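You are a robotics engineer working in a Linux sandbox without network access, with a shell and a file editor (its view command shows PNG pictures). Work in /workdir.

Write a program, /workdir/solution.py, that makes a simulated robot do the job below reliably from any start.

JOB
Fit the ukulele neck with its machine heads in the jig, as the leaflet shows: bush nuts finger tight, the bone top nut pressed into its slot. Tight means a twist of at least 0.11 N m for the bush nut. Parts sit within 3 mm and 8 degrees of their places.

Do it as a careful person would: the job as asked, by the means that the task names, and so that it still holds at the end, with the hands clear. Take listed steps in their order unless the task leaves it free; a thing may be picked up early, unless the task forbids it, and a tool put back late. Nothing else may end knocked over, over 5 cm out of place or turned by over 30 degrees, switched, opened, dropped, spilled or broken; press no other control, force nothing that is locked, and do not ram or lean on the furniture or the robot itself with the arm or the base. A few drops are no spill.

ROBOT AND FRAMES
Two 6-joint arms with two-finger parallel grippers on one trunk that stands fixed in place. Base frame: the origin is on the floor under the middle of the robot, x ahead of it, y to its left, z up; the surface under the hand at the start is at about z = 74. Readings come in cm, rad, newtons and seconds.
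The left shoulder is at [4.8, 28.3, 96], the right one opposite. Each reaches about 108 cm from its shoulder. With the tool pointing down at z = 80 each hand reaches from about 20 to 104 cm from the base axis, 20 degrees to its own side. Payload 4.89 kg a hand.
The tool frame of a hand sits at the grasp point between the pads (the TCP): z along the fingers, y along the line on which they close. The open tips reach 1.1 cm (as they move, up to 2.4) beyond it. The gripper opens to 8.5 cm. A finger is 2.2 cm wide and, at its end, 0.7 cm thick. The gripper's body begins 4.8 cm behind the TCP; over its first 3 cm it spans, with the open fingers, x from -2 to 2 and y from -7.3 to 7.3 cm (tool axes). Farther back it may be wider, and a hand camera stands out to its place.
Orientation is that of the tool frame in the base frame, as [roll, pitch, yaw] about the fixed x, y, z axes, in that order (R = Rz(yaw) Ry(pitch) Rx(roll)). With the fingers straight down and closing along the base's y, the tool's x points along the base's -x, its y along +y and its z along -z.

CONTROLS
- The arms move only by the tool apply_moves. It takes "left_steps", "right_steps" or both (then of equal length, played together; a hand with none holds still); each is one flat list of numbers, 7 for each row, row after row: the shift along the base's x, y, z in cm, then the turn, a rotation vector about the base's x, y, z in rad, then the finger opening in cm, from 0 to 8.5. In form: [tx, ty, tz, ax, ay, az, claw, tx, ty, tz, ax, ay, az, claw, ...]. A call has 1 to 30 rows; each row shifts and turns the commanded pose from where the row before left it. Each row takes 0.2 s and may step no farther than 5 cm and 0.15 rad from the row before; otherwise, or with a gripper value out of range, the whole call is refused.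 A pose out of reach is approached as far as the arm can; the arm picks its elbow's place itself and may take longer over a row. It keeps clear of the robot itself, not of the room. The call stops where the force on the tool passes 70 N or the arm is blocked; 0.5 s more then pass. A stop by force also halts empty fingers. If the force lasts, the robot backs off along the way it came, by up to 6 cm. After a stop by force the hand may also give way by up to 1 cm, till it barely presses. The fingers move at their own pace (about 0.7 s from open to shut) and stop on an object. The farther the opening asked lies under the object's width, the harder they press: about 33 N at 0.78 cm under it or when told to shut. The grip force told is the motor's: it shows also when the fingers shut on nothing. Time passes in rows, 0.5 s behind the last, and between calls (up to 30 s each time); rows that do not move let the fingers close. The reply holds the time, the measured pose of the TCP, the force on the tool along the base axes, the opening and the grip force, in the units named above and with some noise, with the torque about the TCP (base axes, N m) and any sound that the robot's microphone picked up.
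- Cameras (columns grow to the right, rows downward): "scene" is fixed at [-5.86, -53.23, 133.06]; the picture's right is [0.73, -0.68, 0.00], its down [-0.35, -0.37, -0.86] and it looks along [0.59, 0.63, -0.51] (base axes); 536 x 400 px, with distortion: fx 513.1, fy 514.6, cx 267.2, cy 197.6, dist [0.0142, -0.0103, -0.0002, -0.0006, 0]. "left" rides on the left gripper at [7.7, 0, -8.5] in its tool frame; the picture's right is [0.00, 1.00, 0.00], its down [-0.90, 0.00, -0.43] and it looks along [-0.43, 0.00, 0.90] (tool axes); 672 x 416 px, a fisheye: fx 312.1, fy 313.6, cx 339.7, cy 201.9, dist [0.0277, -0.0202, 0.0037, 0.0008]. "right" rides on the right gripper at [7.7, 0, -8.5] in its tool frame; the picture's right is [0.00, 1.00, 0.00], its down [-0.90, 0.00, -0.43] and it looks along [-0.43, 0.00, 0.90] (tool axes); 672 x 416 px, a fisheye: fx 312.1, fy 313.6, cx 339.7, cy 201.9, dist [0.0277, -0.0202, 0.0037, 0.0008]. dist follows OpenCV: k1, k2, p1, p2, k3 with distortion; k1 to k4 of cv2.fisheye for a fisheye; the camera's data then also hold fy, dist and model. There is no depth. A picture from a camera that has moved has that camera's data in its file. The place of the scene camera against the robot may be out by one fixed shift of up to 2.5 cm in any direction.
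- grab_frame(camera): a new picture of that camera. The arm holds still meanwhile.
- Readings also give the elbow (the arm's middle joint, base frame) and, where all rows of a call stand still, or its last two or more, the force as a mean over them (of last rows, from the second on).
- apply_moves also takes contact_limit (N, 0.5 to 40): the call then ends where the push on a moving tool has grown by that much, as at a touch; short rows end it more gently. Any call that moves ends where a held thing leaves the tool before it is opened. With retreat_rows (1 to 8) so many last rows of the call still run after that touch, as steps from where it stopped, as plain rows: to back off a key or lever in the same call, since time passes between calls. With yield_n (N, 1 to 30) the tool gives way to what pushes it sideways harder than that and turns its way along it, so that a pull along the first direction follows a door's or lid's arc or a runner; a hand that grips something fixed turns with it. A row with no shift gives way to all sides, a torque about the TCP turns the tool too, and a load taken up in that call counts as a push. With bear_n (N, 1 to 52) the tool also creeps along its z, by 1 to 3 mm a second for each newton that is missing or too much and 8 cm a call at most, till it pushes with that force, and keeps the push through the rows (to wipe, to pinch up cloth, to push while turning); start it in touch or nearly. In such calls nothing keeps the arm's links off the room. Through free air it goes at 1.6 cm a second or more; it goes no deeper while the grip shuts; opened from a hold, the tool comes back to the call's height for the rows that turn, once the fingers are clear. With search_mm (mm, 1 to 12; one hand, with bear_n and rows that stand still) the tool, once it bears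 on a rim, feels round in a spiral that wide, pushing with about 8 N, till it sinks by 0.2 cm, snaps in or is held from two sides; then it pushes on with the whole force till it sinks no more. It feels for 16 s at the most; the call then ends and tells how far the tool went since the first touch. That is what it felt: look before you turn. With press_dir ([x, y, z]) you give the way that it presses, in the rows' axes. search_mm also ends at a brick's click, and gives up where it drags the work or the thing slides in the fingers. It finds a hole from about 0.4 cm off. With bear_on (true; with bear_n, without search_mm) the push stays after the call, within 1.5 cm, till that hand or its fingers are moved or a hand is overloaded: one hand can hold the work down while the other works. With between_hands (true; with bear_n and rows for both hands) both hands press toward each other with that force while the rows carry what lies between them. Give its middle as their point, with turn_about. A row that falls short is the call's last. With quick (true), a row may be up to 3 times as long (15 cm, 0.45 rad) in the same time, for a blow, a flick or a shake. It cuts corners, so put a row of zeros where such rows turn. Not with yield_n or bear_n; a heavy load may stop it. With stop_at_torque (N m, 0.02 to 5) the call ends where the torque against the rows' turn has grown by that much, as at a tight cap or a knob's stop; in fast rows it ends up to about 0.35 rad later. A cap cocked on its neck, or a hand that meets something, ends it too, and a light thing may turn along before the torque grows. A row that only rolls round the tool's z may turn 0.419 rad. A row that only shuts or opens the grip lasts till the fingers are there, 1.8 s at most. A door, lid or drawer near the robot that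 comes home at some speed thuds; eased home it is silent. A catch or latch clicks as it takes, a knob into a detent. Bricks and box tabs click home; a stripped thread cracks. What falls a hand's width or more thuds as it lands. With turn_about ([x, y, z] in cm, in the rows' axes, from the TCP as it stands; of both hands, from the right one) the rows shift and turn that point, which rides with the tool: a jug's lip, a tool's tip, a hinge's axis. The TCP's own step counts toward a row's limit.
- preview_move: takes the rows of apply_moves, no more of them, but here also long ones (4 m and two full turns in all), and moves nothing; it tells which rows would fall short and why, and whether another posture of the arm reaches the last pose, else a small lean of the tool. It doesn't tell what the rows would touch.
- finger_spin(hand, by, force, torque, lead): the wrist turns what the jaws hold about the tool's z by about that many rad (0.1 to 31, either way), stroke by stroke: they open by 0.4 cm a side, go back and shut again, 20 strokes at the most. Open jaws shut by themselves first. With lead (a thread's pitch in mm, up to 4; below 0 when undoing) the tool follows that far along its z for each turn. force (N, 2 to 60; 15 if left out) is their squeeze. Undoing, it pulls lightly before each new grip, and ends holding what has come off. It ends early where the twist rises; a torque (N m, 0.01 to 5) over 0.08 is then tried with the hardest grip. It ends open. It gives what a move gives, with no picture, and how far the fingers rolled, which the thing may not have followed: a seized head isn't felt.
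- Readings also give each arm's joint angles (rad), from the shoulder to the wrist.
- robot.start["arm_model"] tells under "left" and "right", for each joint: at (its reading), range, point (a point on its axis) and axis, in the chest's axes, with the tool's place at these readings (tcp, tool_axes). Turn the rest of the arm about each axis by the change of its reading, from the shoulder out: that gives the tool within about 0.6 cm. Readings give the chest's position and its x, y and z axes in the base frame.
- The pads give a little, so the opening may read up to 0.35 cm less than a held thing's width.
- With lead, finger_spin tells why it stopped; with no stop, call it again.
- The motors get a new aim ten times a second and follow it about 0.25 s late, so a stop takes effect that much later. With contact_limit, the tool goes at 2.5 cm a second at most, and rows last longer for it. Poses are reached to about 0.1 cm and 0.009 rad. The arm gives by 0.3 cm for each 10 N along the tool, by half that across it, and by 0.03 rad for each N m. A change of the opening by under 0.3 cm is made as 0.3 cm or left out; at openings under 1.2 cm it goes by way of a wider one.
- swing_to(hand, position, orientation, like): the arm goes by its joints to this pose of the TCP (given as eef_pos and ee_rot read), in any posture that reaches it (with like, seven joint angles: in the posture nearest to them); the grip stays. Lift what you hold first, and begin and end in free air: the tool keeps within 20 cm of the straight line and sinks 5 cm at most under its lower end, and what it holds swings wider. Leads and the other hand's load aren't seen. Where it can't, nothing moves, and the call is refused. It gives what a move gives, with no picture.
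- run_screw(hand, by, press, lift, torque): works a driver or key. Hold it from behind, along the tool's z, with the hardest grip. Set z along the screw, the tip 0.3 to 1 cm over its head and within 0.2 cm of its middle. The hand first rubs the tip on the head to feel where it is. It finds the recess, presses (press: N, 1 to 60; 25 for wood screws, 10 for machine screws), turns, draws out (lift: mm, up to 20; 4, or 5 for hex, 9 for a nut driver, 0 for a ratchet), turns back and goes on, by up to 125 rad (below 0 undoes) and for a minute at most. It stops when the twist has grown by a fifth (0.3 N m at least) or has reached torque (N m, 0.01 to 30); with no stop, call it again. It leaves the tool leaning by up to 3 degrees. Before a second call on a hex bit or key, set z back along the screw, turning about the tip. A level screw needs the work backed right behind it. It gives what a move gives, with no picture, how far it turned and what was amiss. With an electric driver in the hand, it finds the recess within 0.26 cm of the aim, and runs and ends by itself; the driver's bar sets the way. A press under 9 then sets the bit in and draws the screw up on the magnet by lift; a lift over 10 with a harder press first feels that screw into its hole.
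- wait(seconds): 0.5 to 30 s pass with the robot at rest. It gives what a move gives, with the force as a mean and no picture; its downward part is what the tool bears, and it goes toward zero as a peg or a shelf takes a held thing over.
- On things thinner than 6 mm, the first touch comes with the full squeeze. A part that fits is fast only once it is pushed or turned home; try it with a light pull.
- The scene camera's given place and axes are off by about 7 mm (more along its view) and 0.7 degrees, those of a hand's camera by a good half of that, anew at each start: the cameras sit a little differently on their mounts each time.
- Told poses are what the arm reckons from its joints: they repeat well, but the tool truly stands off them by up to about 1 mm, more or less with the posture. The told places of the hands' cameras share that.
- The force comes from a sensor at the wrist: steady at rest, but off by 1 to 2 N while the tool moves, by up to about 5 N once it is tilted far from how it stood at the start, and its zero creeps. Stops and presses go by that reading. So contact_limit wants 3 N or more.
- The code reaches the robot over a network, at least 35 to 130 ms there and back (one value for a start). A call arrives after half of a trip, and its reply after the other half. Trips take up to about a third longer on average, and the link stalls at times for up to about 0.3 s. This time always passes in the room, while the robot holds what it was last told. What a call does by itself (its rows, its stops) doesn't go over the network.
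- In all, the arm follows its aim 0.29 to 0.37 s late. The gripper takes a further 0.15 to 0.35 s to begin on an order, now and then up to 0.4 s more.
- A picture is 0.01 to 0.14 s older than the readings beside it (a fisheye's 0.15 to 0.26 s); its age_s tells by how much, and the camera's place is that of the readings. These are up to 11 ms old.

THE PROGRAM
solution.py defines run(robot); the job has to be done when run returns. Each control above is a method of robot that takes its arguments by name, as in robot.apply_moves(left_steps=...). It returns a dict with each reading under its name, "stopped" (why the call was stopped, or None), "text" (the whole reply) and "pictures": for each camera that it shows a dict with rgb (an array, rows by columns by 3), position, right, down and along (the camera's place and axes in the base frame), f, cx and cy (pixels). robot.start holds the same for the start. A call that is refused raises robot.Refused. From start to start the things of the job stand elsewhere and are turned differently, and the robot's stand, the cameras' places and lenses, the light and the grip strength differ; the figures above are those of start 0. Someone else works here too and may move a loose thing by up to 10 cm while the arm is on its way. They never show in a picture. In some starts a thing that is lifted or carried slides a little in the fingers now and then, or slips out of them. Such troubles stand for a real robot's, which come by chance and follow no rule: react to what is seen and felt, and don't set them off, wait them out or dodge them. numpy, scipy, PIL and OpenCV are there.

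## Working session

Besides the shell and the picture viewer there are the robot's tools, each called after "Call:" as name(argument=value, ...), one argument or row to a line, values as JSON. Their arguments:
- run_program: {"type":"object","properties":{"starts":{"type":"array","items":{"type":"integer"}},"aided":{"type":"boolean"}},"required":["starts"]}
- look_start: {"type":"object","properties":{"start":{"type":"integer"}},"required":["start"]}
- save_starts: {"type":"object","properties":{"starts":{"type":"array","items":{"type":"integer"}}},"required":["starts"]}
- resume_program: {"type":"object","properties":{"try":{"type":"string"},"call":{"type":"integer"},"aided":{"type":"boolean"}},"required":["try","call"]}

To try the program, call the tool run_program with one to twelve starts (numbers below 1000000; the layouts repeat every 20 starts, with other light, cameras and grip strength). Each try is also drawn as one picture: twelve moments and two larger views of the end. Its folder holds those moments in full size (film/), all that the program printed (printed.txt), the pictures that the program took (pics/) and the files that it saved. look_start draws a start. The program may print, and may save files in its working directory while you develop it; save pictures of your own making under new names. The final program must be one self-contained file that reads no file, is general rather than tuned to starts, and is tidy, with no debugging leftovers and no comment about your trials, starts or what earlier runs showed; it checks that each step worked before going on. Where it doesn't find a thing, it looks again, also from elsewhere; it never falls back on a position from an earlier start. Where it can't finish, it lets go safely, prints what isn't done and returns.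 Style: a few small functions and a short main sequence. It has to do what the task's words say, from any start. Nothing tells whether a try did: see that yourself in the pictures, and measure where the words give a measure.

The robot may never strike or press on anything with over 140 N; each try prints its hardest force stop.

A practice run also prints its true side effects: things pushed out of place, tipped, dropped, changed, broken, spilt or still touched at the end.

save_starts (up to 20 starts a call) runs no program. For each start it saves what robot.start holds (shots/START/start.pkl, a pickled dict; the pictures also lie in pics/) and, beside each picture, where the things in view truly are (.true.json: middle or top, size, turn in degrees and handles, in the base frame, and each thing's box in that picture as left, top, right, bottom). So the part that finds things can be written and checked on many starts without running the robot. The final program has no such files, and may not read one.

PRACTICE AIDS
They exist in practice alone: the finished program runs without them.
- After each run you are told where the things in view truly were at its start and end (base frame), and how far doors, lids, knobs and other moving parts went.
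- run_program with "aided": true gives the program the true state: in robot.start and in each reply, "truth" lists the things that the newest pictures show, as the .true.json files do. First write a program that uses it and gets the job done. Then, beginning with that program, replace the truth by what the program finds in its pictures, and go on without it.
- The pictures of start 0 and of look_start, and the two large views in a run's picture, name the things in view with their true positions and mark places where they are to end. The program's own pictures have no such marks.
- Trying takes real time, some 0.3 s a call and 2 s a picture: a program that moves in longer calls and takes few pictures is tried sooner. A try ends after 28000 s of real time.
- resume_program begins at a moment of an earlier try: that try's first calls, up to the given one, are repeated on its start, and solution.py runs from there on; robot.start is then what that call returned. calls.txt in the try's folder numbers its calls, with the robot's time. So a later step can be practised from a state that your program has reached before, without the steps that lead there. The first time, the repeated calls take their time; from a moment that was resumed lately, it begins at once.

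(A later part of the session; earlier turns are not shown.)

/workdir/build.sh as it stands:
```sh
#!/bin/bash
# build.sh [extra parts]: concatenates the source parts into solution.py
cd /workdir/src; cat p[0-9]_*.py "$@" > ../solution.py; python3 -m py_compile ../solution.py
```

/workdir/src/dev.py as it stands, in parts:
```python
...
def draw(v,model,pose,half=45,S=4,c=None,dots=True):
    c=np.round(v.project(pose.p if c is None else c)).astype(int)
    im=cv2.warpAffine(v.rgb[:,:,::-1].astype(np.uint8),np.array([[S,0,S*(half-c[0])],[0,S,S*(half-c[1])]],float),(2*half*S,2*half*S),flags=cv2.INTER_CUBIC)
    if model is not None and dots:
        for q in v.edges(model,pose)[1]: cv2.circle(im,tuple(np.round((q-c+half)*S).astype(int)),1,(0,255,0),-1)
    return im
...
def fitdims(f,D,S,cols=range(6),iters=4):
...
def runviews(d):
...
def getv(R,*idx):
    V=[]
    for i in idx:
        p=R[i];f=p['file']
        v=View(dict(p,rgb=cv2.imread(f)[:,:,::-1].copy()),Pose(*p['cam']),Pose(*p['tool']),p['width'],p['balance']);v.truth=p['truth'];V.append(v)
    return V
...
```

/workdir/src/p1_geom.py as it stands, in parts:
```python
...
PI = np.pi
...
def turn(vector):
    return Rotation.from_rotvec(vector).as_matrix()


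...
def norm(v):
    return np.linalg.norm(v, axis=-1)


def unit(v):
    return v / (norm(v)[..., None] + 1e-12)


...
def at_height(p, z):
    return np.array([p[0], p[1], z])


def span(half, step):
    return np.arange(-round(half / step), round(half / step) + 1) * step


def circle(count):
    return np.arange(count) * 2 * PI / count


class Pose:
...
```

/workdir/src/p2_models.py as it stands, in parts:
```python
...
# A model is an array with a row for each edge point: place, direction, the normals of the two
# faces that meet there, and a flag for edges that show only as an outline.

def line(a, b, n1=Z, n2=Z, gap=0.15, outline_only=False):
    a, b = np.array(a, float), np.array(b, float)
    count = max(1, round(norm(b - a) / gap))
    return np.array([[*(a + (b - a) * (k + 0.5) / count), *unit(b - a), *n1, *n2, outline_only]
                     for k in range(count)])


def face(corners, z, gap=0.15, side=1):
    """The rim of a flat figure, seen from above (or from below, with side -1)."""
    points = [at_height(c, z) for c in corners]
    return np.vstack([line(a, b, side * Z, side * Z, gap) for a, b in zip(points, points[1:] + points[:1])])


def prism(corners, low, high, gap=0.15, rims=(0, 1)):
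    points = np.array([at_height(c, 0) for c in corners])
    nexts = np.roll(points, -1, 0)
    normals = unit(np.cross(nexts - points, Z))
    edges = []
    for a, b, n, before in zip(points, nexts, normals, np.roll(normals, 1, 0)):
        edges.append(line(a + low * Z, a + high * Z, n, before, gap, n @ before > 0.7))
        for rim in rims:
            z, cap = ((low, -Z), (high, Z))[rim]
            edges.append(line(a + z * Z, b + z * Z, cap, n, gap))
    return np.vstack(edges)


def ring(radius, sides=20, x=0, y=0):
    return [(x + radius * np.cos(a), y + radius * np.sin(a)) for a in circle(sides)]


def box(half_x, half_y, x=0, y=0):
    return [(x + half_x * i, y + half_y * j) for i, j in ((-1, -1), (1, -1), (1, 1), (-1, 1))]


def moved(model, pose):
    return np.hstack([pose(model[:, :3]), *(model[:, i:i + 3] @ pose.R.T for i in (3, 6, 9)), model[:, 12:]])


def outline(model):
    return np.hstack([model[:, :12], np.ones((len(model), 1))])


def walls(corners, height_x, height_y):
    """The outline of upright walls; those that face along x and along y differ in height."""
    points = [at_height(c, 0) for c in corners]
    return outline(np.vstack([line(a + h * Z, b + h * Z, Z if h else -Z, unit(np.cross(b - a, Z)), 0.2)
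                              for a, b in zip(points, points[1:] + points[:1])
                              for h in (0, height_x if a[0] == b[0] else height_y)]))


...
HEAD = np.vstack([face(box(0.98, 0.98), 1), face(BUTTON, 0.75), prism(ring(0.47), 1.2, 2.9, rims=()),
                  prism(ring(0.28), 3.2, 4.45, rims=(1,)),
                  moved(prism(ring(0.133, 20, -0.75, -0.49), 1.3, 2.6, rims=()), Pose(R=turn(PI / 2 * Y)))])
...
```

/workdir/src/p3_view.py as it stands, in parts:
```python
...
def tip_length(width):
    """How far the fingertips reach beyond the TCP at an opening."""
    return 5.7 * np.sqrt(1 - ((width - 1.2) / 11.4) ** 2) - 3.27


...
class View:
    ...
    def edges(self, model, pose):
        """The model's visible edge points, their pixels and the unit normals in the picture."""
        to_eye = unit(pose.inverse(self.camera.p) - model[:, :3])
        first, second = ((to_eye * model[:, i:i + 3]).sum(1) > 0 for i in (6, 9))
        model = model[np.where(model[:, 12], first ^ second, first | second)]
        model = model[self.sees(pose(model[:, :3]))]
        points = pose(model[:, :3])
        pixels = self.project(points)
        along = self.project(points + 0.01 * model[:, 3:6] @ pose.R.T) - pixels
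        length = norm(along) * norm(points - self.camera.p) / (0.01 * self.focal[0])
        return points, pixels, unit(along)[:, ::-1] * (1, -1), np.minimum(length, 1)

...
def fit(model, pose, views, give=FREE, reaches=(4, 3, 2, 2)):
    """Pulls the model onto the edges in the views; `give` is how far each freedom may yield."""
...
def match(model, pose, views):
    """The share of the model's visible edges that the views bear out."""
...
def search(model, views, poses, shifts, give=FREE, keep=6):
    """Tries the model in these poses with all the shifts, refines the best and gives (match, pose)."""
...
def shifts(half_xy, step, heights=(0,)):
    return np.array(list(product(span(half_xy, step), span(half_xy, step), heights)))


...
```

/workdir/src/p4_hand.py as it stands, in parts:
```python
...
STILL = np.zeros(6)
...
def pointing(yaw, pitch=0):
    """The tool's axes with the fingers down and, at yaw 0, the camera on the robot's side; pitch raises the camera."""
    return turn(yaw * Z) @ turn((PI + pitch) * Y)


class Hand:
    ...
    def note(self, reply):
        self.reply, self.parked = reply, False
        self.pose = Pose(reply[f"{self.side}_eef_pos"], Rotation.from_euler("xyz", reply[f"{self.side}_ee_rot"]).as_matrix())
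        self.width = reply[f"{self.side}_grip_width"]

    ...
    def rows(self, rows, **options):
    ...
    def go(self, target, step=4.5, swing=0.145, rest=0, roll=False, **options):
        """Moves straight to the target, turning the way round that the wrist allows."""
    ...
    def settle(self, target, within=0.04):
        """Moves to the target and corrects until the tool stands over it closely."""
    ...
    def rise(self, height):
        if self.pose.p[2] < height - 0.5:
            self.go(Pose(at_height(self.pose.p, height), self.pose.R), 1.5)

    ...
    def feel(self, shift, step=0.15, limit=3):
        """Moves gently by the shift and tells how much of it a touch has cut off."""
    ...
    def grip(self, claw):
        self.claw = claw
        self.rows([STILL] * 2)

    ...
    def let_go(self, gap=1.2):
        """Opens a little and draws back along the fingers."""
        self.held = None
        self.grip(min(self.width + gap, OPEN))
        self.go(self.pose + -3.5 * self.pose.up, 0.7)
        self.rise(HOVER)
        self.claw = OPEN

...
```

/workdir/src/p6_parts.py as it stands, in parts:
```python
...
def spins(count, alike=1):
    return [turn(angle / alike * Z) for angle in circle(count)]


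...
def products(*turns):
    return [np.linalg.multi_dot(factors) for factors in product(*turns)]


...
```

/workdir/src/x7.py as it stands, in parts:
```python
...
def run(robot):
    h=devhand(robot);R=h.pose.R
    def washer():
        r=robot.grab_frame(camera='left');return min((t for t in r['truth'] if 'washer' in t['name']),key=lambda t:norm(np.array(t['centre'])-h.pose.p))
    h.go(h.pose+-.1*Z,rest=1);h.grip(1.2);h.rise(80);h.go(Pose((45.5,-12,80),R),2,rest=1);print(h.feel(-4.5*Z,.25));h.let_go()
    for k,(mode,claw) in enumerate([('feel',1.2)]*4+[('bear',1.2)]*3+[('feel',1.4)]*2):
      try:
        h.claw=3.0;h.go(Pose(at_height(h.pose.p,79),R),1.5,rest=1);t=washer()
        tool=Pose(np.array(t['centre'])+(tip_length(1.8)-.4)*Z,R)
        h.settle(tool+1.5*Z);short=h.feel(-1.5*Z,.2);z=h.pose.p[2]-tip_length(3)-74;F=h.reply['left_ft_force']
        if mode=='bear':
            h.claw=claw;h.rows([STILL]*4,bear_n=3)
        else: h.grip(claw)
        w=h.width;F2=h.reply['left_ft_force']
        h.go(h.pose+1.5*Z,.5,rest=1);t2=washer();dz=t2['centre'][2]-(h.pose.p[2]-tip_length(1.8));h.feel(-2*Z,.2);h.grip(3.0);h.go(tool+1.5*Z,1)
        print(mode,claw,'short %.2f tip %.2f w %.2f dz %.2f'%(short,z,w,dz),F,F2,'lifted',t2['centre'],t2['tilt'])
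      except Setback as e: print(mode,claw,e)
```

Call:
resume_program(
  try="028_start42",
  call=169,
  aided=true,
)

```text
start 42: the program ran to its end; ended at 497 s after 128 calls; force stops 0; side effects: none; picture: runs/032_start42/film.png
truly, at the start (base frame, cm): ukulele neck middle [39.1, -2.4, 76.7], turned -86.0 degrees; machine head middle [50.0, 27.2, 76.3], turned 11.0 degrees; bush washer middle [53.3, -2.5, 75.7], turned -90.0 degrees; machine head middle [56.2, 25.4, 76.3], turned 176.0 degrees; bush washer middle [53.3, -6.7, 75.7], turned -90.0 degrees; machine head middle [49.4, 11.5, 76.3], turned 96.0 degrees; bush washer middle [53.3, -10.9, 75.7], turned -90.0 degrees; machine head middle [53.6, 5.9, 76.3], turned -102.0 degrees; bush washer middle [53.3, -15.1, 75.7], turned -90.0 degrees; bush nut middle [52.9, 34.9, 74.4], turned 61.0 degrees; bush nut middle [53.7, -20.4, 75.2], turned -16.0 degrees; bush nut middle [57.1, -6.3, 74.4], turned -19.0 degrees; bush nut middle [49.4, -23.8, 74.8], turned -179.0 degrees; bone top nut middle [43.9, -25.5, 74.5], turned -86.0 degrees; address label middle [58.8, 39.0, 81.5], turned -90.0 degrees; fittings board middle [51.5, -11.5, 74.8], turned -90.0 degrees
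truly, at the end (base frame, cm): ukulele neck middle [39.1, -2.4, 76.7], turned -86.0 degrees; machine head middle [54.2, 13.2, 76.3], turned -70.0 degrees; bush washer middle [53.5, -3.2, 75.7], turned -90.0 degrees; machine head middle [45.8, 24.6, 76.3], turned 53.0 degrees; bush washer middle [53.5, -7.4, 75.7], turned -90.0 degrees; machine head middle [47.2, 17.2, 76.3], turned 151.0 degrees; bush washer middle [45.7, -12.0, 74.1], turned -94.0 degrees; machine head middle [44.9, 21.9, 76.3], turned -126.0 degrees; bush washer middle [53.5, -15.8, 75.7], turned -90.0 degrees; bush nut middle [44.2, 7.9, 74.4], turned 162.0 degrees; bush nut middle [57.1, -6.3, 74.4], turned -19.0 degrees; bush nut middle [49.4, -24.1, 74.8], turned -180.0 degrees; bone top nut middle [43.9, -25.5, 74.5], turned -86.0 degrees; fittings board middle [51.7, -12.1, 74.8], turned -90.0 degrees; neck stand middle [39.2, -4.0, 74.8], turned -86.0 degrees; phaser pedal middle [55.0, -61.0, 78.3], turned -90.0 degrees
1.0199999999997835
feel 1.2 short 0.30 tip 0.06 w 1.19 dz -1.38 [-0.2, 0.6, 0.4] [-0.5, -0.2, 4.2] lifted [45.7, -11.9, 74.1] 0
feel 1.2 short 0.27 tip 0.06 w 1.15 dz -1.35 [0.9, 0.6, 0.5] [-0.3, 0.8, 4.7] lifted [45.7, -11.9, 74.1] 0
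feel 1.2 short 0.19 tip 0.04 w 1.15 dz -1.35 [-0.7, 0.1, 0.1] [-0.9, 0.8, 5.1] lifted [45.7, -11.9, 74.1] 0
feel 1.2 short 0.26 tip 0.05 w 1.15 dz -1.41 [0.2, 0.0, 1.1] [-0.1, 0.3, 5.1] lifted [45.7, -11.9, 74.1] 0
bear 1.2 short 0.23 tip 0.04 w 1.15 dz -1.45 [0.2, 1.0, 0.8] [-0.2, 0.7, 3.1] lifted [45.7, -12.0, 74.1] 0
bear 1.2 short 0.29 tip 0.04 w 1.15 dz -1.46 [0.3, 1.1, 0.2] [-1.5, 1.6, 4.4] lifted [45.7, -12.0, 74.1] 0
bear 1.2 short 0.38 tip 0.08 w 1.15 dz -1.50 [-0.2, 0.2, 0.8] [-1.0, 1.0, 4.8] lifted [45.7, -12.1, 74.1] 0
feel 1.4 short 0.26 tip 0.06 w 1.37 dz -1.37 [-0.3, 0.4, 0.9] [1.1, 0.1, 2.9] lifted [45.7, -12.1, 74.1] 0
feel 1.4 short 0.29 tip 0.06 w 1.37 dz -1.38 [-0.5, 0.5, 0.7] [-0.7, -0.6, 4.3] lifted [45.7, -12.0, 74.1] 0
```

```bash
cd /workdir/src; python3 - <<'E'
s=open('x7.py').read()
s=s.replace("[('feel',1.2)]*4+[('bear',1.2)]*3+[('feel',1.4)]*2","[(7,1.2),(10,1.2),(14,1.2),(20,1.2),(28,1.2),(14,1.4),(20,1.4)]")
s=s.replace("""        if mode=='bear':
            h.claw=claw;h.rows([STILL]*4,bear_n=3)
        else: h.grip(claw)
""","""        h.go(h.pose+-0.03*mode*Z,.2,rest=1);F=h.reply['left_ft_force'];z=h.pose.p[2]-tip_length(3)-74;h.grip(claw)
""").replace("h.go(h.pose+1.5*Z,.5,rest=1)","h.go(h.pose+2*Z,.3,rest=1)").replace("h.feel(-2*Z,.2)","h.feel(-2.5*Z,.2)")
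open('x7.py','w').write(s)
E
cd ..; ./build.sh x7.py
```

```text
(no output)
```

Call:
resume_program(
  try="028_start42",
  call=169,
  aided=true,
)

```text
start 42: the program ran to its end; ended at 418 s after 64 calls; force stops 0; side effects: none; picture: runs/033_start42/film.png
truly, at the start (base frame, cm): ukulele neck middle [39.1, -2.4, 76.7], turned -86.0 degrees; machine head middle [50.0, 27.2, 76.3], turned 11.0 degrees; bush washer middle [53.3, -2.5, 75.7], turned -90.0 degrees; machine head middle [56.2, 25.4, 76.3], turned 176.0 degrees; bush washer middle [53.3, -6.7, 75.7], turned -90.0 degrees; machine head middle [49.4, 11.5, 76.3], turned 96.0 degrees; bush washer middle [53.3, -10.9, 75.7], turned -90.0 degrees; machine head middle [53.6, 5.9, 76.3], turned -102.0 degrees; bush washer middle [53.3, -15.1, 75.7], turned -90.0 degrees; bush nut middle [52.9, 34.9, 74.4], turned 61.0 degrees; bush nut middle [53.7, -20.4, 75.2], turned -16.0 degrees; bush nut middle [57.1, -6.3, 74.4], turned -19.0 degrees; bush nut middle [49.4, -23.8, 74.8], turned -179.0 degrees; bone top nut middle [43.9, -25.5, 74.5], turned -86.0 degrees; address label middle [58.8, 39.0, 81.5], turned -90.0 degrees; fittings board middle [51.5, -11.5, 74.8], turned -90.0 degrees
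truly, at the end (base frame, cm): ukulele neck middle [39.1, -2.4, 76.7], turned -86.0 degrees; machine head middle [54.2, 13.2, 76.3], turned -70.0 degrees; bush washer middle [53.5, -3.2, 75.7], turned -90.0 degrees; machine head middle [45.8, 24.6, 76.3], turned 53.0 degrees; bush washer middle [53.5, -7.4, 75.7], turned -90.0 degrees; machine head middle [47.2, 17.2, 76.3], turned 151.0 degrees; bush washer middle [45.4, -11.4, 74.1], turned -88.0 degrees; machine head middle [44.9, 21.9, 76.3], turned -126.0 degrees; bush washer middle [53.5, -15.8, 75.7], turned -90.0 degrees; bush nut middle [44.2, 7.9, 74.4], turned 162.0 degrees; bush nut middle [57.1, -6.3, 74.4], turned -19.0 degrees; bush nut middle [49.4, -24.1, 74.8], turned -180.0 degrees; bone top nut middle [43.9, -25.5, 74.5], turned -86.0 degrees; fittings board middle [51.7, -12.1, 74.8], turned -90.0 degrees; neck stand middle [39.2, -4.0, 74.8], turned -86.0 degrees; phaser pedal middle [55.0, -61.0, 78.3], turned -90.0 degrees
1.0199999999997835
7 1.2 stopped in row 4 (left hand): the held thing left the tool; the commanded pose is now the measured one
10 1.2 stopped in row 5 (left hand): the held thing left the tool; the commanded pose is now the measured one
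14 1.2 stopped in row 6 (left hand): the held thing left the tool; the commanded pose is now the measured one
20 1.2 stopped in row 8 (left hand): the held thing left the tool; the commanded pose is now the measured one
28 1.2 stopped in row 8 (left hand): the held thing left the tool; the commanded pose is now the measured one
14 1.4 stopped in row 8 (left hand): the held thing left the tool; the commanded pose is now the measured one
20 1.4 stopped in row 8 (left hand): the held thing left the tool; the commanded pose is now the measured one
```

```bash
cd /workdir/src; cat > x7.py <<'E'

def devhand(robot,side='left'):
    h=Hand.__new__(Hand);h.robot=robot;h.side=side;h.claw=3.0;h.base=np.array([6,42. if side=='left' else -42,0]);h.held=None
    h.note(robot.apply_moves(**{side+'_steps':[0,0,0,0,0,0,3.0]}));return h
def run(robot):
    h=devhand(robot);R=h.pose.R
    def washer():
        r=robot.grab_frame(camera='left');return min((t for t in r['truth'] if 'washer' in t['name']),key=lambda t:norm(np.array(t['centre'])-h.pose.p))
    st=lambda:'(tip %.2f w %.2f f %.1f Fz %.1f)'%(h.pose.p[2]-tip_length(h.width)-74,h.width,h.reply['left_gripper_force'],h.reply['left_ft_force'][2])
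    h.go(h.pose+-.1*Z,rest=1);h.grip(1.2);h.rise(80);h.go(Pose((45.5,-12,80),R),2,rest=1);print(h.feel(-4.5*Z,.25));h.let_go()
    for k,(mode,claw) in enumerate([(8,1.7),(8,1.6),(8,1.5),(4,1.6),(15,1.65),(10,1.2)]):
      out=[]
      try:
        h.claw=2.4;h.go(Pose(at_height(h.pose.p,77.6),R),1.5,rest=1);t=washer()
        tool=Pose(np.array(t['centre'])+(tip_length(1.8)-.4)*Z,R)
        h.settle(tool+1.4*Z);short=h.feel(-1.5*Z,.2)
        h.go(h.pose+-0.03*mode*Z,.2,rest=1);out.append(st());h.grip(claw);out.append(st())
        for i in range(3):
            h.go(h.pose+.2*Z,.3,rest=1);out.append(st())
        h.go(h.pose+1*Z,.3,rest=1);t2=washer();out+=[t2['centre'],t2['tilt']];h.feel(-2.5*Z,.2);h.grip(2.4)
      except Setback as e: out.append('LOST')
      print(mode,claw,*out)
E
cd ..; ./build.sh x7.py
```

```text
(no output)
```

Call:
resume_program(
  try="028_start42",
  call=169,
  aided=true,
)

```text
start 42: the program ran to its end; ended at 442 s after 96 calls; force stops 0; side effects: none; picture: runs/034_start42/film.png
truly, at the start (base frame, cm): ukulele neck middle [39.1, -2.4, 76.7], turned -86.0 degrees; machine head middle [50.0, 27.2, 76.3], turned 11.0 degrees; bush washer middle [53.3, -2.5, 75.7], turned -90.0 degrees; machine head middle [56.2, 25.4, 76.3], turned 176.0 degrees; bush washer middle [53.3, -6.7, 75.7], turned -90.0 degrees; machine head middle [49.4, 11.5, 76.3], turned 96.0 degrees; bush washer middle [53.3, -10.9, 75.7], turned -90.0 degrees; machine head middle [53.6, 5.9, 76.3], turned -102.0 degrees; bush washer middle [53.3, -15.1, 75.7], turned -90.0 degrees; bush nut middle [52.9, 34.9, 74.4], turned 61.0 degrees; bush nut middle [53.7, -20.4, 75.2], turned -16.0 degrees; bush nut middle [57.1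, -6.3, 74.4], turned -19.0 degrees; bush nut middle [49.4, -23.8, 74.8], turned -179.0 degrees; bone top nut middle [43.9, -25.5, 74.5], turned -86.0 degrees; address label middle [58.8, 39.0, 81.5], turned -90.0 degrees; fittings board middle [51.5, -11.5, 74.8], turned -90.0 degrees
truly, at the end (base frame, cm): ukulele neck middle [39.1, -2.4, 76.7], turned -86.0 degrees; machine head middle [54.2, 13.2, 76.3], turned -70.0 degrees; bush washer middle [53.5, -3.2, 75.7], turned -90.0 degrees; machine head middle [45.8, 24.6, 76.3], turned 53.0 degrees; bush washer middle [53.5, -7.4, 75.7], turned -90.0 degrees; machine head middle [47.2, 17.2, 76.3], turned 151.0 degrees; bush washer middle [45.6, -10.9, 74.1], turned -88.0 degrees; machine head middle [44.9, 21.9, 76.3], turned -126.0 degrees; bush washer middle [53.5, -15.8, 75.7], turned -90.0 degrees; bush nut middle [44.2, 7.9, 74.4], turned 162.0 degrees; bush nut middle [57.1, -6.3, 74.4], turned -19.0 degrees; bush nut middle [49.4, -24.1, 74.8], turned -180.0 degrees; bone top nut middle [43.9, -25.5, 74.5], turned -86.0 degrees; fittings board middle [51.7, -12.1, 74.8], turned -90.0 degrees; neck stand middle [39.2, -4.0, 74.8], turned -86.0 degrees; phaser pedal middle [55.0, -61.0, 78.3], turned -90.0 degrees
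1.0199999999997835
8 1.7 (tip 0.05 w 2.38 f 0.1 Fz 4.9) (tip 0.07 w 1.73 f 7.6 Fz 5.6) (tip 0.10 w 1.69 f 7.3 Fz 3.5) (tip 0.17 w 1.80 f 0.1 Fz 0.0) (tip 0.36 w 1.80 f 0.0 Fz -1.0) [45.6, -11.9, 74.1] 0
8 1.6 (tip 0.06 w 2.41 f 0.1 Fz 4.9) (tip 0.08 w 1.73 f 1.8 Fz 8.1) (tip 0.08 w 1.73 f 1.1 Fz 3.1) (tip 0.15 w 1.66 f 0.0 Fz 0.0) (tip 0.38 w 1.66 f 0.1 Fz -0.2) [45.6, -12.1, 74.1] 0
8 1.5 (tip 0.04 w 2.45 f 0.1 Fz 5.1) (tip 0.05 w 1.73 f 6.3 Fz 7.2) (tip 0.06 w 1.73 f 6.5 Fz 2.8) (tip 0.16 w 1.58 f 4.6 Fz 1.4) LOST
4 1.6 (tip 0.05 w 2.45 f 0.1 Fz 2.9) LOST
15 1.65 (tip 0.04 w 2.45 f 1.3 Fz 9.5) (tip 0.07 w 1.76 f 6.7 Fz 10.8) (tip 0.07 w 1.73 f 6.1 Fz 7.8) (tip 0.08 w 1.73 f 6.4 Fz 3.8) (tip 0.16 w 1.66 f 4.5 Fz 0.1) [45.6, -10.9, 74.1] 0
10 1.2 (tip 0.04 w 2.45 f 0.1 Fz 6.4) (tip 0.11 w 1.51 f 13.5 Fz 9.0) (tip 0.20 w 1.15 f 0.1 Fz 5.9) (tip 0.20 w 1.15 f 0.0 Fz 2.3) LOST
```

```bash
cd /workdir/src; cat > x7.py <<'E'

def devhand(robot,side='left'):
    h=Hand.__new__(Hand);h.robot=robot;h.side=side;h.claw=3.0;h.base=np.array([6,42. if side=='left' else -42,0]);h.held=None
    h.note(robot.apply_moves(**{side+'_steps':[0,0,0,0,0,0,3.0]}));return h
def run(robot):
    h=devhand(robot);R=h.pose.R
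    def washer():
        r=robot.grab_frame(camera='left');return min((t for t in r['truth'] if 'washer' in t['name']),key=lambda t:norm(np.array(t['centre'])-h.pose.p))
    low=lambda:min(h.pose(np.array([(x,0,tip_length(h.width)) for x in(-1.1,1.1)]))[:,2])-74
    st=lambda:'(tip %.2f w %.2f f %.1f Fz %.1f)'%(low(),h.width,h.reply['left_gripper_force'],h.reply['left_ft_force'][2])
    h.go(h.pose+-.1*Z,rest=1);h.grip(1.2);h.rise(84);h.go(Pose((52,20,84),pointing(0)),3,rest=1);h.go(h.pose+-6*Z,2);print(h.feel(-2.5*Z,.25));h.let_go()
    for k,(pitch,back,mode,claw) in enumerate([(.5,.1,3,1.5),(.9,.2,3,1.5),(1.15,.35,3,1.5),(1.15,.35,6,1.3),(.8,0,6,1.5)]):
      out=[]
      try:
        h.claw=2.4;h.rise(79);h.go(Pose(h.pose.p,pointing(-1.0,pitch)),rest=1);t=washer();Rk=pointing(-1.0,pitch)
        corner=np.array([-1.1,0,tip_length(1.8)-back])
        tool=Pose(at_height(np.array(t['centre']),74+back*np.cos(pitch))-Rk@corner,Rk)
        h.settle(tool+1.2*Z);short=h.feel(-1.6*Z,.2)
        h.go(h.pose+-0.03*mode*Z,.2,rest=1);out.append(st());h.grip(claw);out.append(st())
        for i in range(2):
            h.go(h.pose+.25*Z,.3,rest=1);out.append(st())
        h.go(h.pose+1*Z,.3,rest=1);t2=washer();out+=[t2['centre'],t2['tilt']];h.feel(-2.5*Z,.2);h.grip(2.4)
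      except Setback as e: out.append('LOST')
      print(pitch,back,mode,claw,*out)
E
python3 -c "
from dev import *
print(pointing(0,1.)@np.array([[-1.1,0,2.4],[1.1,0,2.4],[0,0,-10]]).T)"; cd ..; ./build.sh x7.py
```

```text
[[-1.425 -2.614  8.415]
 [ 0.     0.     0.   ]
 [-2.222 -0.371  5.403]]
```

```bash
cd /workdir/src; sed -i 's/Pose((52,20,84),pointing(0))/Pose((42,32,84),pointing(PI\/2))/; s/pointing(-1.0,pitch)/pointing(PI\/2,pitch)/g' x7.py; cd ..; ./build.sh x7.py
```

```text
(no output)
```

Call:
resume_program(
  try="028_start42",
  call=169,
  aided=true,
)

```text
start 42: the program ran to its end; ended at 427 s after 78 calls; force stops 0; side effects: none; picture: runs/035_start42/film.png
truly, at the start (base frame, cm): ukulele neck middle [39.1, -2.4, 76.7], turned -86.0 degrees; machine head middle [50.0, 27.2, 76.3], turned 11.0 degrees; bush washer middle [53.3, -2.5, 75.7], turned -90.0 degrees; machine head middle [56.2, 25.4, 76.3], turned 176.0 degrees; bush washer middle [53.3, -6.7, 75.7], turned -90.0 degrees; machine head middle [49.4, 11.5, 76.3], turned 96.0 degrees; bush washer middle [53.3, -10.9, 75.7], turned -90.0 degrees; machine head middle [53.6, 5.9, 76.3], turned -102.0 degrees; bush washer middle [53.3, -15.1, 75.7], turned -90.0 degrees; bush nut middle [52.9, 34.9, 74.4], turned 61.0 degrees; bush nut middle [53.7, -20.4, 75.2], turned -16.0 degrees; bush nut middle [57.1, -6.3, 74.4], turned -19.0 degrees; bush nut middle [49.4, -23.8, 74.8], turned -179.0 degrees; bone top nut middle [43.9, -25.5, 74.5], turned -86.0 degrees; address label middle [58.8, 39.0, 81.5], turned -90.0 degrees; fittings board middle [51.5, -11.5, 74.8], turned -90.0 degrees
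truly, at the end (base frame, cm): ukulele neck middle [39.1, -2.4, 76.7], turned -86.0 degrees; machine head middle [54.2, 13.2, 76.3], turned -70.0 degrees; bush washer middle [53.5, -3.2, 75.7], turned -90.0 degrees; machine head middle [45.8, 24.6, 76.3], turned 53.0 degrees; bush washer middle [53.5, -7.4, 75.7], turned -90.0 degrees; machine head middle [47.2, 17.2, 76.3], turned 151.0 degrees; bush washer middle [41.5, 31.9, 74.1], turned 0.0 degrees; machine head middle [44.9, 21.9, 76.3], turned -126.0 degrees; bush washer middle [53.5, -15.8, 75.7], turned -90.0 degrees; bush nut middle [52.9, 34.9, 74.4], turned 61.0 degrees; bush nut middle [44.2, 7.9, 74.4], turned 162.0 degrees; bush nut middle [57.1, -6.3, 74.4], turned -19.0 degrees; bush nut middle [49.4, -24.1, 74.8], turned -180.0 degrees; bone top nut middle [43.9, -25.5, 74.5], turned -86.0 degrees; address label middle [58.8, 39.0, 81.5], turned -90.0 degrees; label feeder middle [63.1, 39.0, 77.7], turned -90.0 degrees
truly, parts that move: blue mailer right inner wall turns from 90 (shut) to 0 (open) degrees: -0 at the start, -0 to -0 on the way, -0 at the end
0.8999999999996456
0.5 0.1 3 1.5 (tip 0.01 w 2.41 f 0.1 Fz 3.5) (tip 0.02 w 1.76 f 6.3 Fz 3.5) (tip 0.12 w 1.76 f 6.2 Fz -0.6) (tip 0.43 w 1.76 f 6.3 Fz -0.7) [41.8, 32.0, 75.4] 0
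0.9 0.2 3 1.5 (tip 0.00 w 2.38 f 0.0 Fz 4.0) (tip -0.00 w 1.76 f 9.8 Fz 4.4) (tip 0.11 w 1.76 f 10.0 Fz -0.5) (tip 0.43 w 1.76 f 9.4 Fz -1.2) [41.8, 32.0, 75.5] 0
1.15 0.35 3 1.5 (tip -0.01 w 2.41 f 0.1 Fz 3.9) (tip -0.00 w 1.76 f 9.3 Fz 4.6) (tip 0.14 w 1.76 f 9.4 Fz -0.6) (tip 0.42 w 1.76 f 9.2 Fz -1.1) [41.7, 32.0, 75.5] 0
1.15 0.35 6 1.3 (tip 0.01 w 2.41 f 0.0 Fz 8.2) (tip -0.02 w 1.76 f 17.1 Fz 9.3) (tip 0.11 w 1.76 f 17.1 Fz -0.5) (tip 0.32 w 1.76 f 17.3 Fz -0.8) [41.7, 31.9, 75.4] 0
0.8 0 6 1.5 (tip 0.02 w 2.38 f 0.0 Fz 8.1) (tip 0.03 w 1.76 f 8.9 Fz 8.9) (tip 0.01 w 1.76 f 9.0 Fz 0.0) (tip 0.35 w 1.76 f 8.5 Fz -0.7) [41.5, 31.8, 75.4] 0
```

```bash
cd /workdir/src; cat > t13.py <<'E'
from dev import *
rows=[]
for d,i,c in(('028_start41',50,(48.4,29.9,75.3)),('028_start43',47,(56.3,14.5,74.8)),('028_start43',71,(52.7,38.3,76.5)),('028_start43',95,(53.4,26.7,76.2))):
    R=runviews(d);V=getv(R,i,i+2,i+4);print([t for t in V[0].truth if 'machine' in t['name'] and norm(np.array(t['centre'])-c)<.5])
    rows.append(np.hstack([draw(v,None,Pose(c),80,2) for v in V]))
cv2.imwrite('../v/a.png',np.vstack(rows))
E
python3 t13.py
```

```text
[{'name': 'machine head', 'centre': [48.4, 29.9, 75.3], 'size': [2.6, 5.1, 4.6], 'yaw': 112.0, 'tilt': 90, 'foot_top_z': [74.0, 76.6]}]
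[{'name': 'machine head', 'centre': [56.3, 14.5, 74.8], 'size': [2.6, 5.1, 4.6], 'yaw': -12.0, 'tilt': 105, 'foot_top_z': [72.8, 76.7]}]
[{'name': 'machine head', 'centre': [52.7, 38.3, 76.5], 'size': [2.6, 5.1, 4.6], 'yaw': -180.0, 'tilt': 90, 'foot_top_z': [74.0, 79.1]}]
[{'name': 'machine head', 'centre': [53.4, 26.7, 76.2], 'size': [2.6, 5.1, 4.6], 'yaw': -146.0, 'tilt': 104, 'foot_top_z': [73.2, 79.2]}]
```

View /workdir/v/a.png

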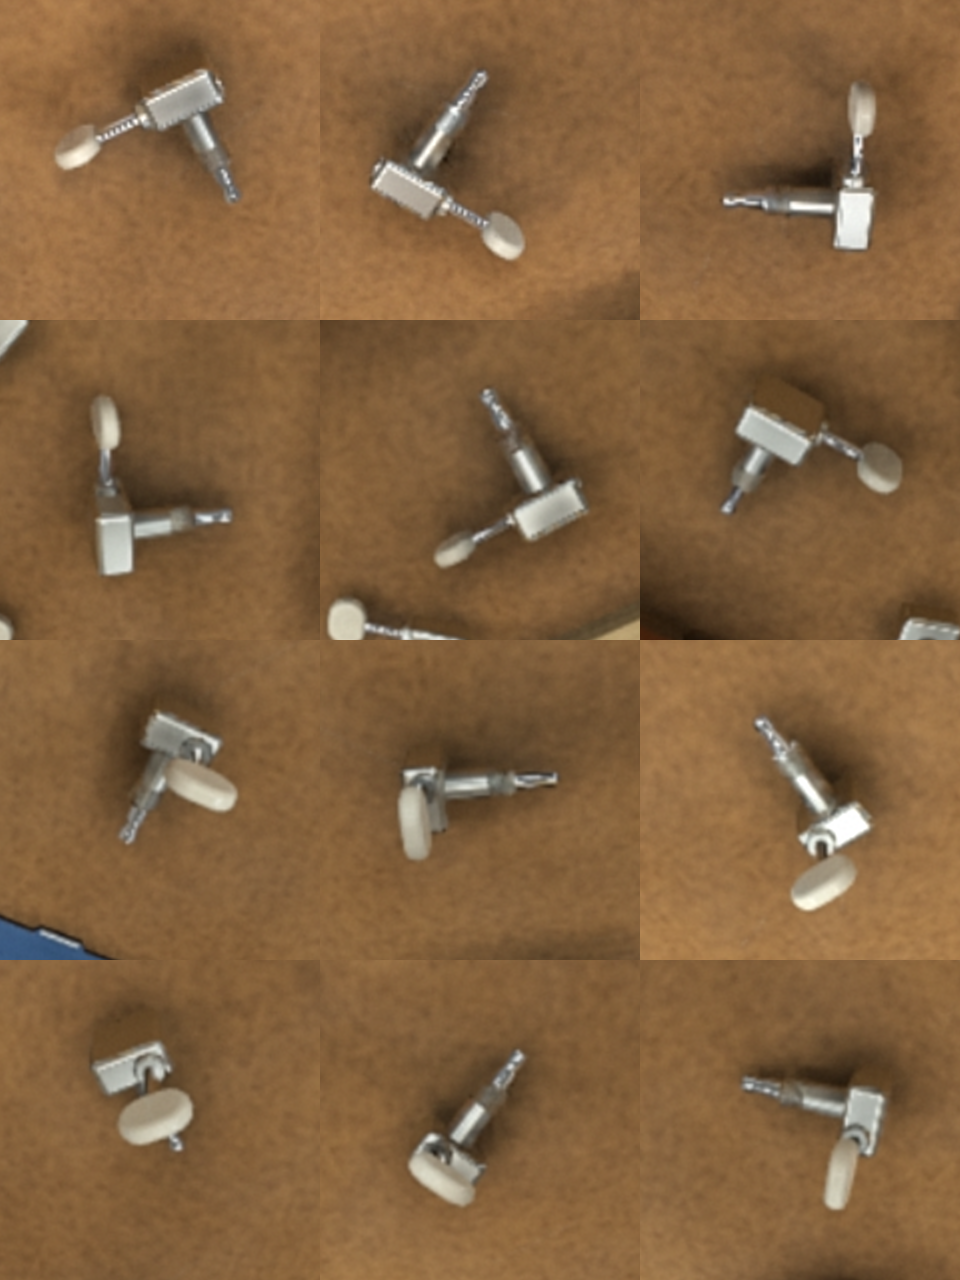

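```bash
cd /workdir/src; python3 - <<'E'
def sub(f,a,b):
    s=open(f).read(); assert s.count(a)==1,(f,a,s.count(a)); open(f,'w').write(s.replace(a,b))
sub('p2_models.py','''# faces that meet there, and a flag for edges that show only as an outline.

def line(a, b, n1=Z, n2=Z, gap=0.15, outline_only=False):''','''# faces that meet there, and when it shows.

ALWAYS, AS_OUTLINE, FACING_UP = range(3)


def line(a, b, n1=Z, n2=Z, gap=0.15, shows=ALWAYS):''')
sub('p2_models.py','*n1, *n2, outline_only]','*n1, *n2, shows]')
sub('p2_models.py','gap, n @ before > 0.7))','gap, AS_OUTLINE if n @ before > 0.7 else ALWAYS))')
sub('p2_models.py','''def outline(model):
    return np.hstack([model[:, :12], np.ones((len(model), 1))])
''','''def showing(shows, *models):
    model = np.vstack(models)
    model[:, 12] = shows
    return model


def mirror_block(half):
    """A polished block: its sides mirror the table, so that only the upper face stands out."""
    axes = [np.roll(np.eye(3), k, 1) for k in range(3)]
    return showing(FACING_UP, *(moved(face(box(*(half @ R)[:2]), side * (half @ R)[2], side=side), Pose(R=R))
                                for R in axes for side in (1, -1)))


def pillow(radii, stretch):
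    """The outline of an ellipsoid that is drawn out along y."""
    rows = []
    for ahead, up in product(circle(24) + PI / 24, span(1.4, 0.2)):
        normal = turn(ahead * Z) @ (np.cos(up), 0, np.sin(up))
        point = radii * normal + stretch * np.sign(normal[1]) * Y
        east, north = unit(np.cross(Z, normal)), unit(Z - normal[2] * normal)
        for along, across in ((east, 0.1 * north), (north, PI / 24 * np.cos(up) * east)):
            rows.append([*point, *unit(along * radii), *(normal + across) / radii, *(normal - across) / radii, AS_OUTLINE])
    return np.array(rows)
''')
sub('p2_models.py','''    return outline(np.vstack([line(a + h * Z, b + h * Z, Z if h else -Z, unit(np.cross(b - a, Z)), 0.2)
                              for a, b in zip(points, points[1:] + points[:1])
                              for h in (0, height_x if a[0] == b[0] else height_y)]))
''','''    return np.vstack([line(a + h * Z, b + h * Z, Z if h else -Z, unit(np.cross(b - a, Z)), 0.2, AS_OUTLINE)
                      for a, b in zip(points, points[1:] + points[:1])
                      for h in (0, height_x if a[0] == b[0] else height_y)])
''')
sub('p3_view.py','''        model = model[np.where(model[:, 12], first ^ second, first | second)]
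''','''        upward = model[:, 6:9] @ (self.tool.up @ pose.R) < -0.6 if self.tool else True
        model = model[np.choose(model[:, 12].astype(int), (first | second, first ^ second, first & upward))]
''')
E
cat > t13.py <<'E'
from dev import *
def mk(D):
    bx,by,bz,rx,ry,rz,st,h,sz=D
    return np.vstack([moved(mirror_block(np.array((0.98,0.98,h/2))),Pose((0,0,1-h/2))),moved(pillow(np.array((rx,ry,rz)),st),Pose((bx,by,bz))),prism(ring(0.47), 1.2, 2.9, rims=()),
                  prism(ring(0.28), 3.2, 4.45, rims=(1,)),
                  moved(prism(ring(0.133, 20, -sz, -0.49), 1.3, 2.6, rims=()), Pose(R=turn(PI / 2 * Y)))])
D=[3.3,-.49,.6,.67,.6,.3,.3,1.0,.6];M=mk(D);print(len(M),len(HEAD))
rows=[];S=[]
T=products(spins(36),[turn(a*v) for a in(1.57,1.83) for v in(X,-X,-Y)])
for d,i,c in(('028_start41',50,(48.4,29.9,75.3)),('028_start43',47,(56.3,14.5,74.8)),('028_start43',71,(52.7,38.3,76.5)),('028_start43',95,(53.4,26.7,76.2))):
    R=runviews(d);V=getv(R,i,i+2,i+4);t=time.time()
    q,P=search(M,V,[Pose(at_height(c,75),R) for R in T],shifts(3,.15,span(.3,.3)));print(q,P,P.R[2],time.time()-t);S.append([V,P])
for d,i in(('028_start41',29),('028_start42',29),('028_start43',29),('028_start44',29),('028_start42',53),('028_start44',53)):
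    R=runviews(d);V=getv(R,i,i+2,i+4);c=at_height(V[0].tool.p,74)
    q,P=search(M,V,[Pose(c,R) for R in spins(60)],shifts(1,.15,span(.3,.3)));print(q,P,match(HEAD,fit(HEAD,P,V),V));S.append([V,P])
D=fitdims(mk,D,S);M=mk(D)
for V,P in S: print(P,P.R[2])
cv2.imwrite('../v/a.png',np.vstack([np.hstack([draw(v,M,P,75,2,c=P((1,0,2))) for v in V]) for V,P in S[:5]]))
E
python3 t13.py
```

```text
1564 670
0.5212242613169686 <[48.71 27.32 75.17] yaw 40.5 tilt 92.3> [ 0.043 -0.998 -0.04 ] 1.654865026473999
0.5341938112496293 <[58.36 16.03 75.47] yaw -89.5 tilt 108.3> [ 0.063  0.948 -0.313] 1.6937434673309326
0.4014698079238578 <[52.81 36.12 74.97] yaw -74.3 tilt 88.6> [ 1.    -0.006  0.024] 1.7751119136810303
0.4248593689496142 <[54.83 24.71 75.34] yaw 118.7 tilt 104.2> [ 0.969 -0.025 -0.245] 1.7230441570281982
0.6140734486766923 <[40.19 16.67 74.09] yaw 127.9 tilt 1.3> 0.6601879231663044
0.6519876768642 <[50.84 11.43 74.13] yaw -173.7 tilt 1.0> 0.6810272305214801
0.6450363557410331 <[51.98 28.2  74.  ] yaw -79.3 tilt 0.9> 0.6924204953684495
0.6542286938569344 <[49.32 29.45 74.07] yaw 141.5 tilt 1.1> 0.6825499554206615
0.6284937303418408 <[52.22  6.31 74.17] yaw -11.6 tilt 0.7> 0.6855512298515589
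0.6465410629247763 <[60.84 21.86 74.14] yaw 152.6 tilt 1.0> 0.6856299092837306
D [ 3.285 -0.49   0.653  0.651  0.602  0.366  0.333  0.927  0.639] [0.57  0.575 0.503 0.481 0.633 0.674 0.659 0.669 0.648 0.659]
<[48.74 27.3  75.21] yaw 40.3 tilt 92.6> [ 0.004 -0.999 -0.045]
<[58.36 16.02 75.43] yaw -89.0 tilt 107.1> [ 0.062  0.954 -0.294]
<[52.8  36.11 75.02] yaw -50.9 tilt 89.3> [ 1.    -0.009  0.012]
<[54.85 24.68 75.31] yaw 120.3 tilt 103.5> [ 0.972 -0.017 -0.233]
<[40.19 16.67 74.06] yaw 128.0 tilt 1.1> [ 0.014 -0.013  1.   ]
<[50.85 11.44 74.11] yaw -173.7 tilt 0.8> [0.013 0.006 1.   ]
<[51.98 28.2  73.98] yaw -79.1 tilt 0.7> [ 0.009 -0.009  1.   ]
<[49.32 29.44 74.06] yaw 141.4 tilt 1.0> [ 0.015 -0.007  1.   ]
<[52.22  6.31 74.15] yaw -11.5 tilt 0.5> [ 0.007 -0.004  1.   ]
<[60.85 21.85 74.12] yaw 152.7 tilt 0.8> [ 0.011 -0.008  1.   ]
```

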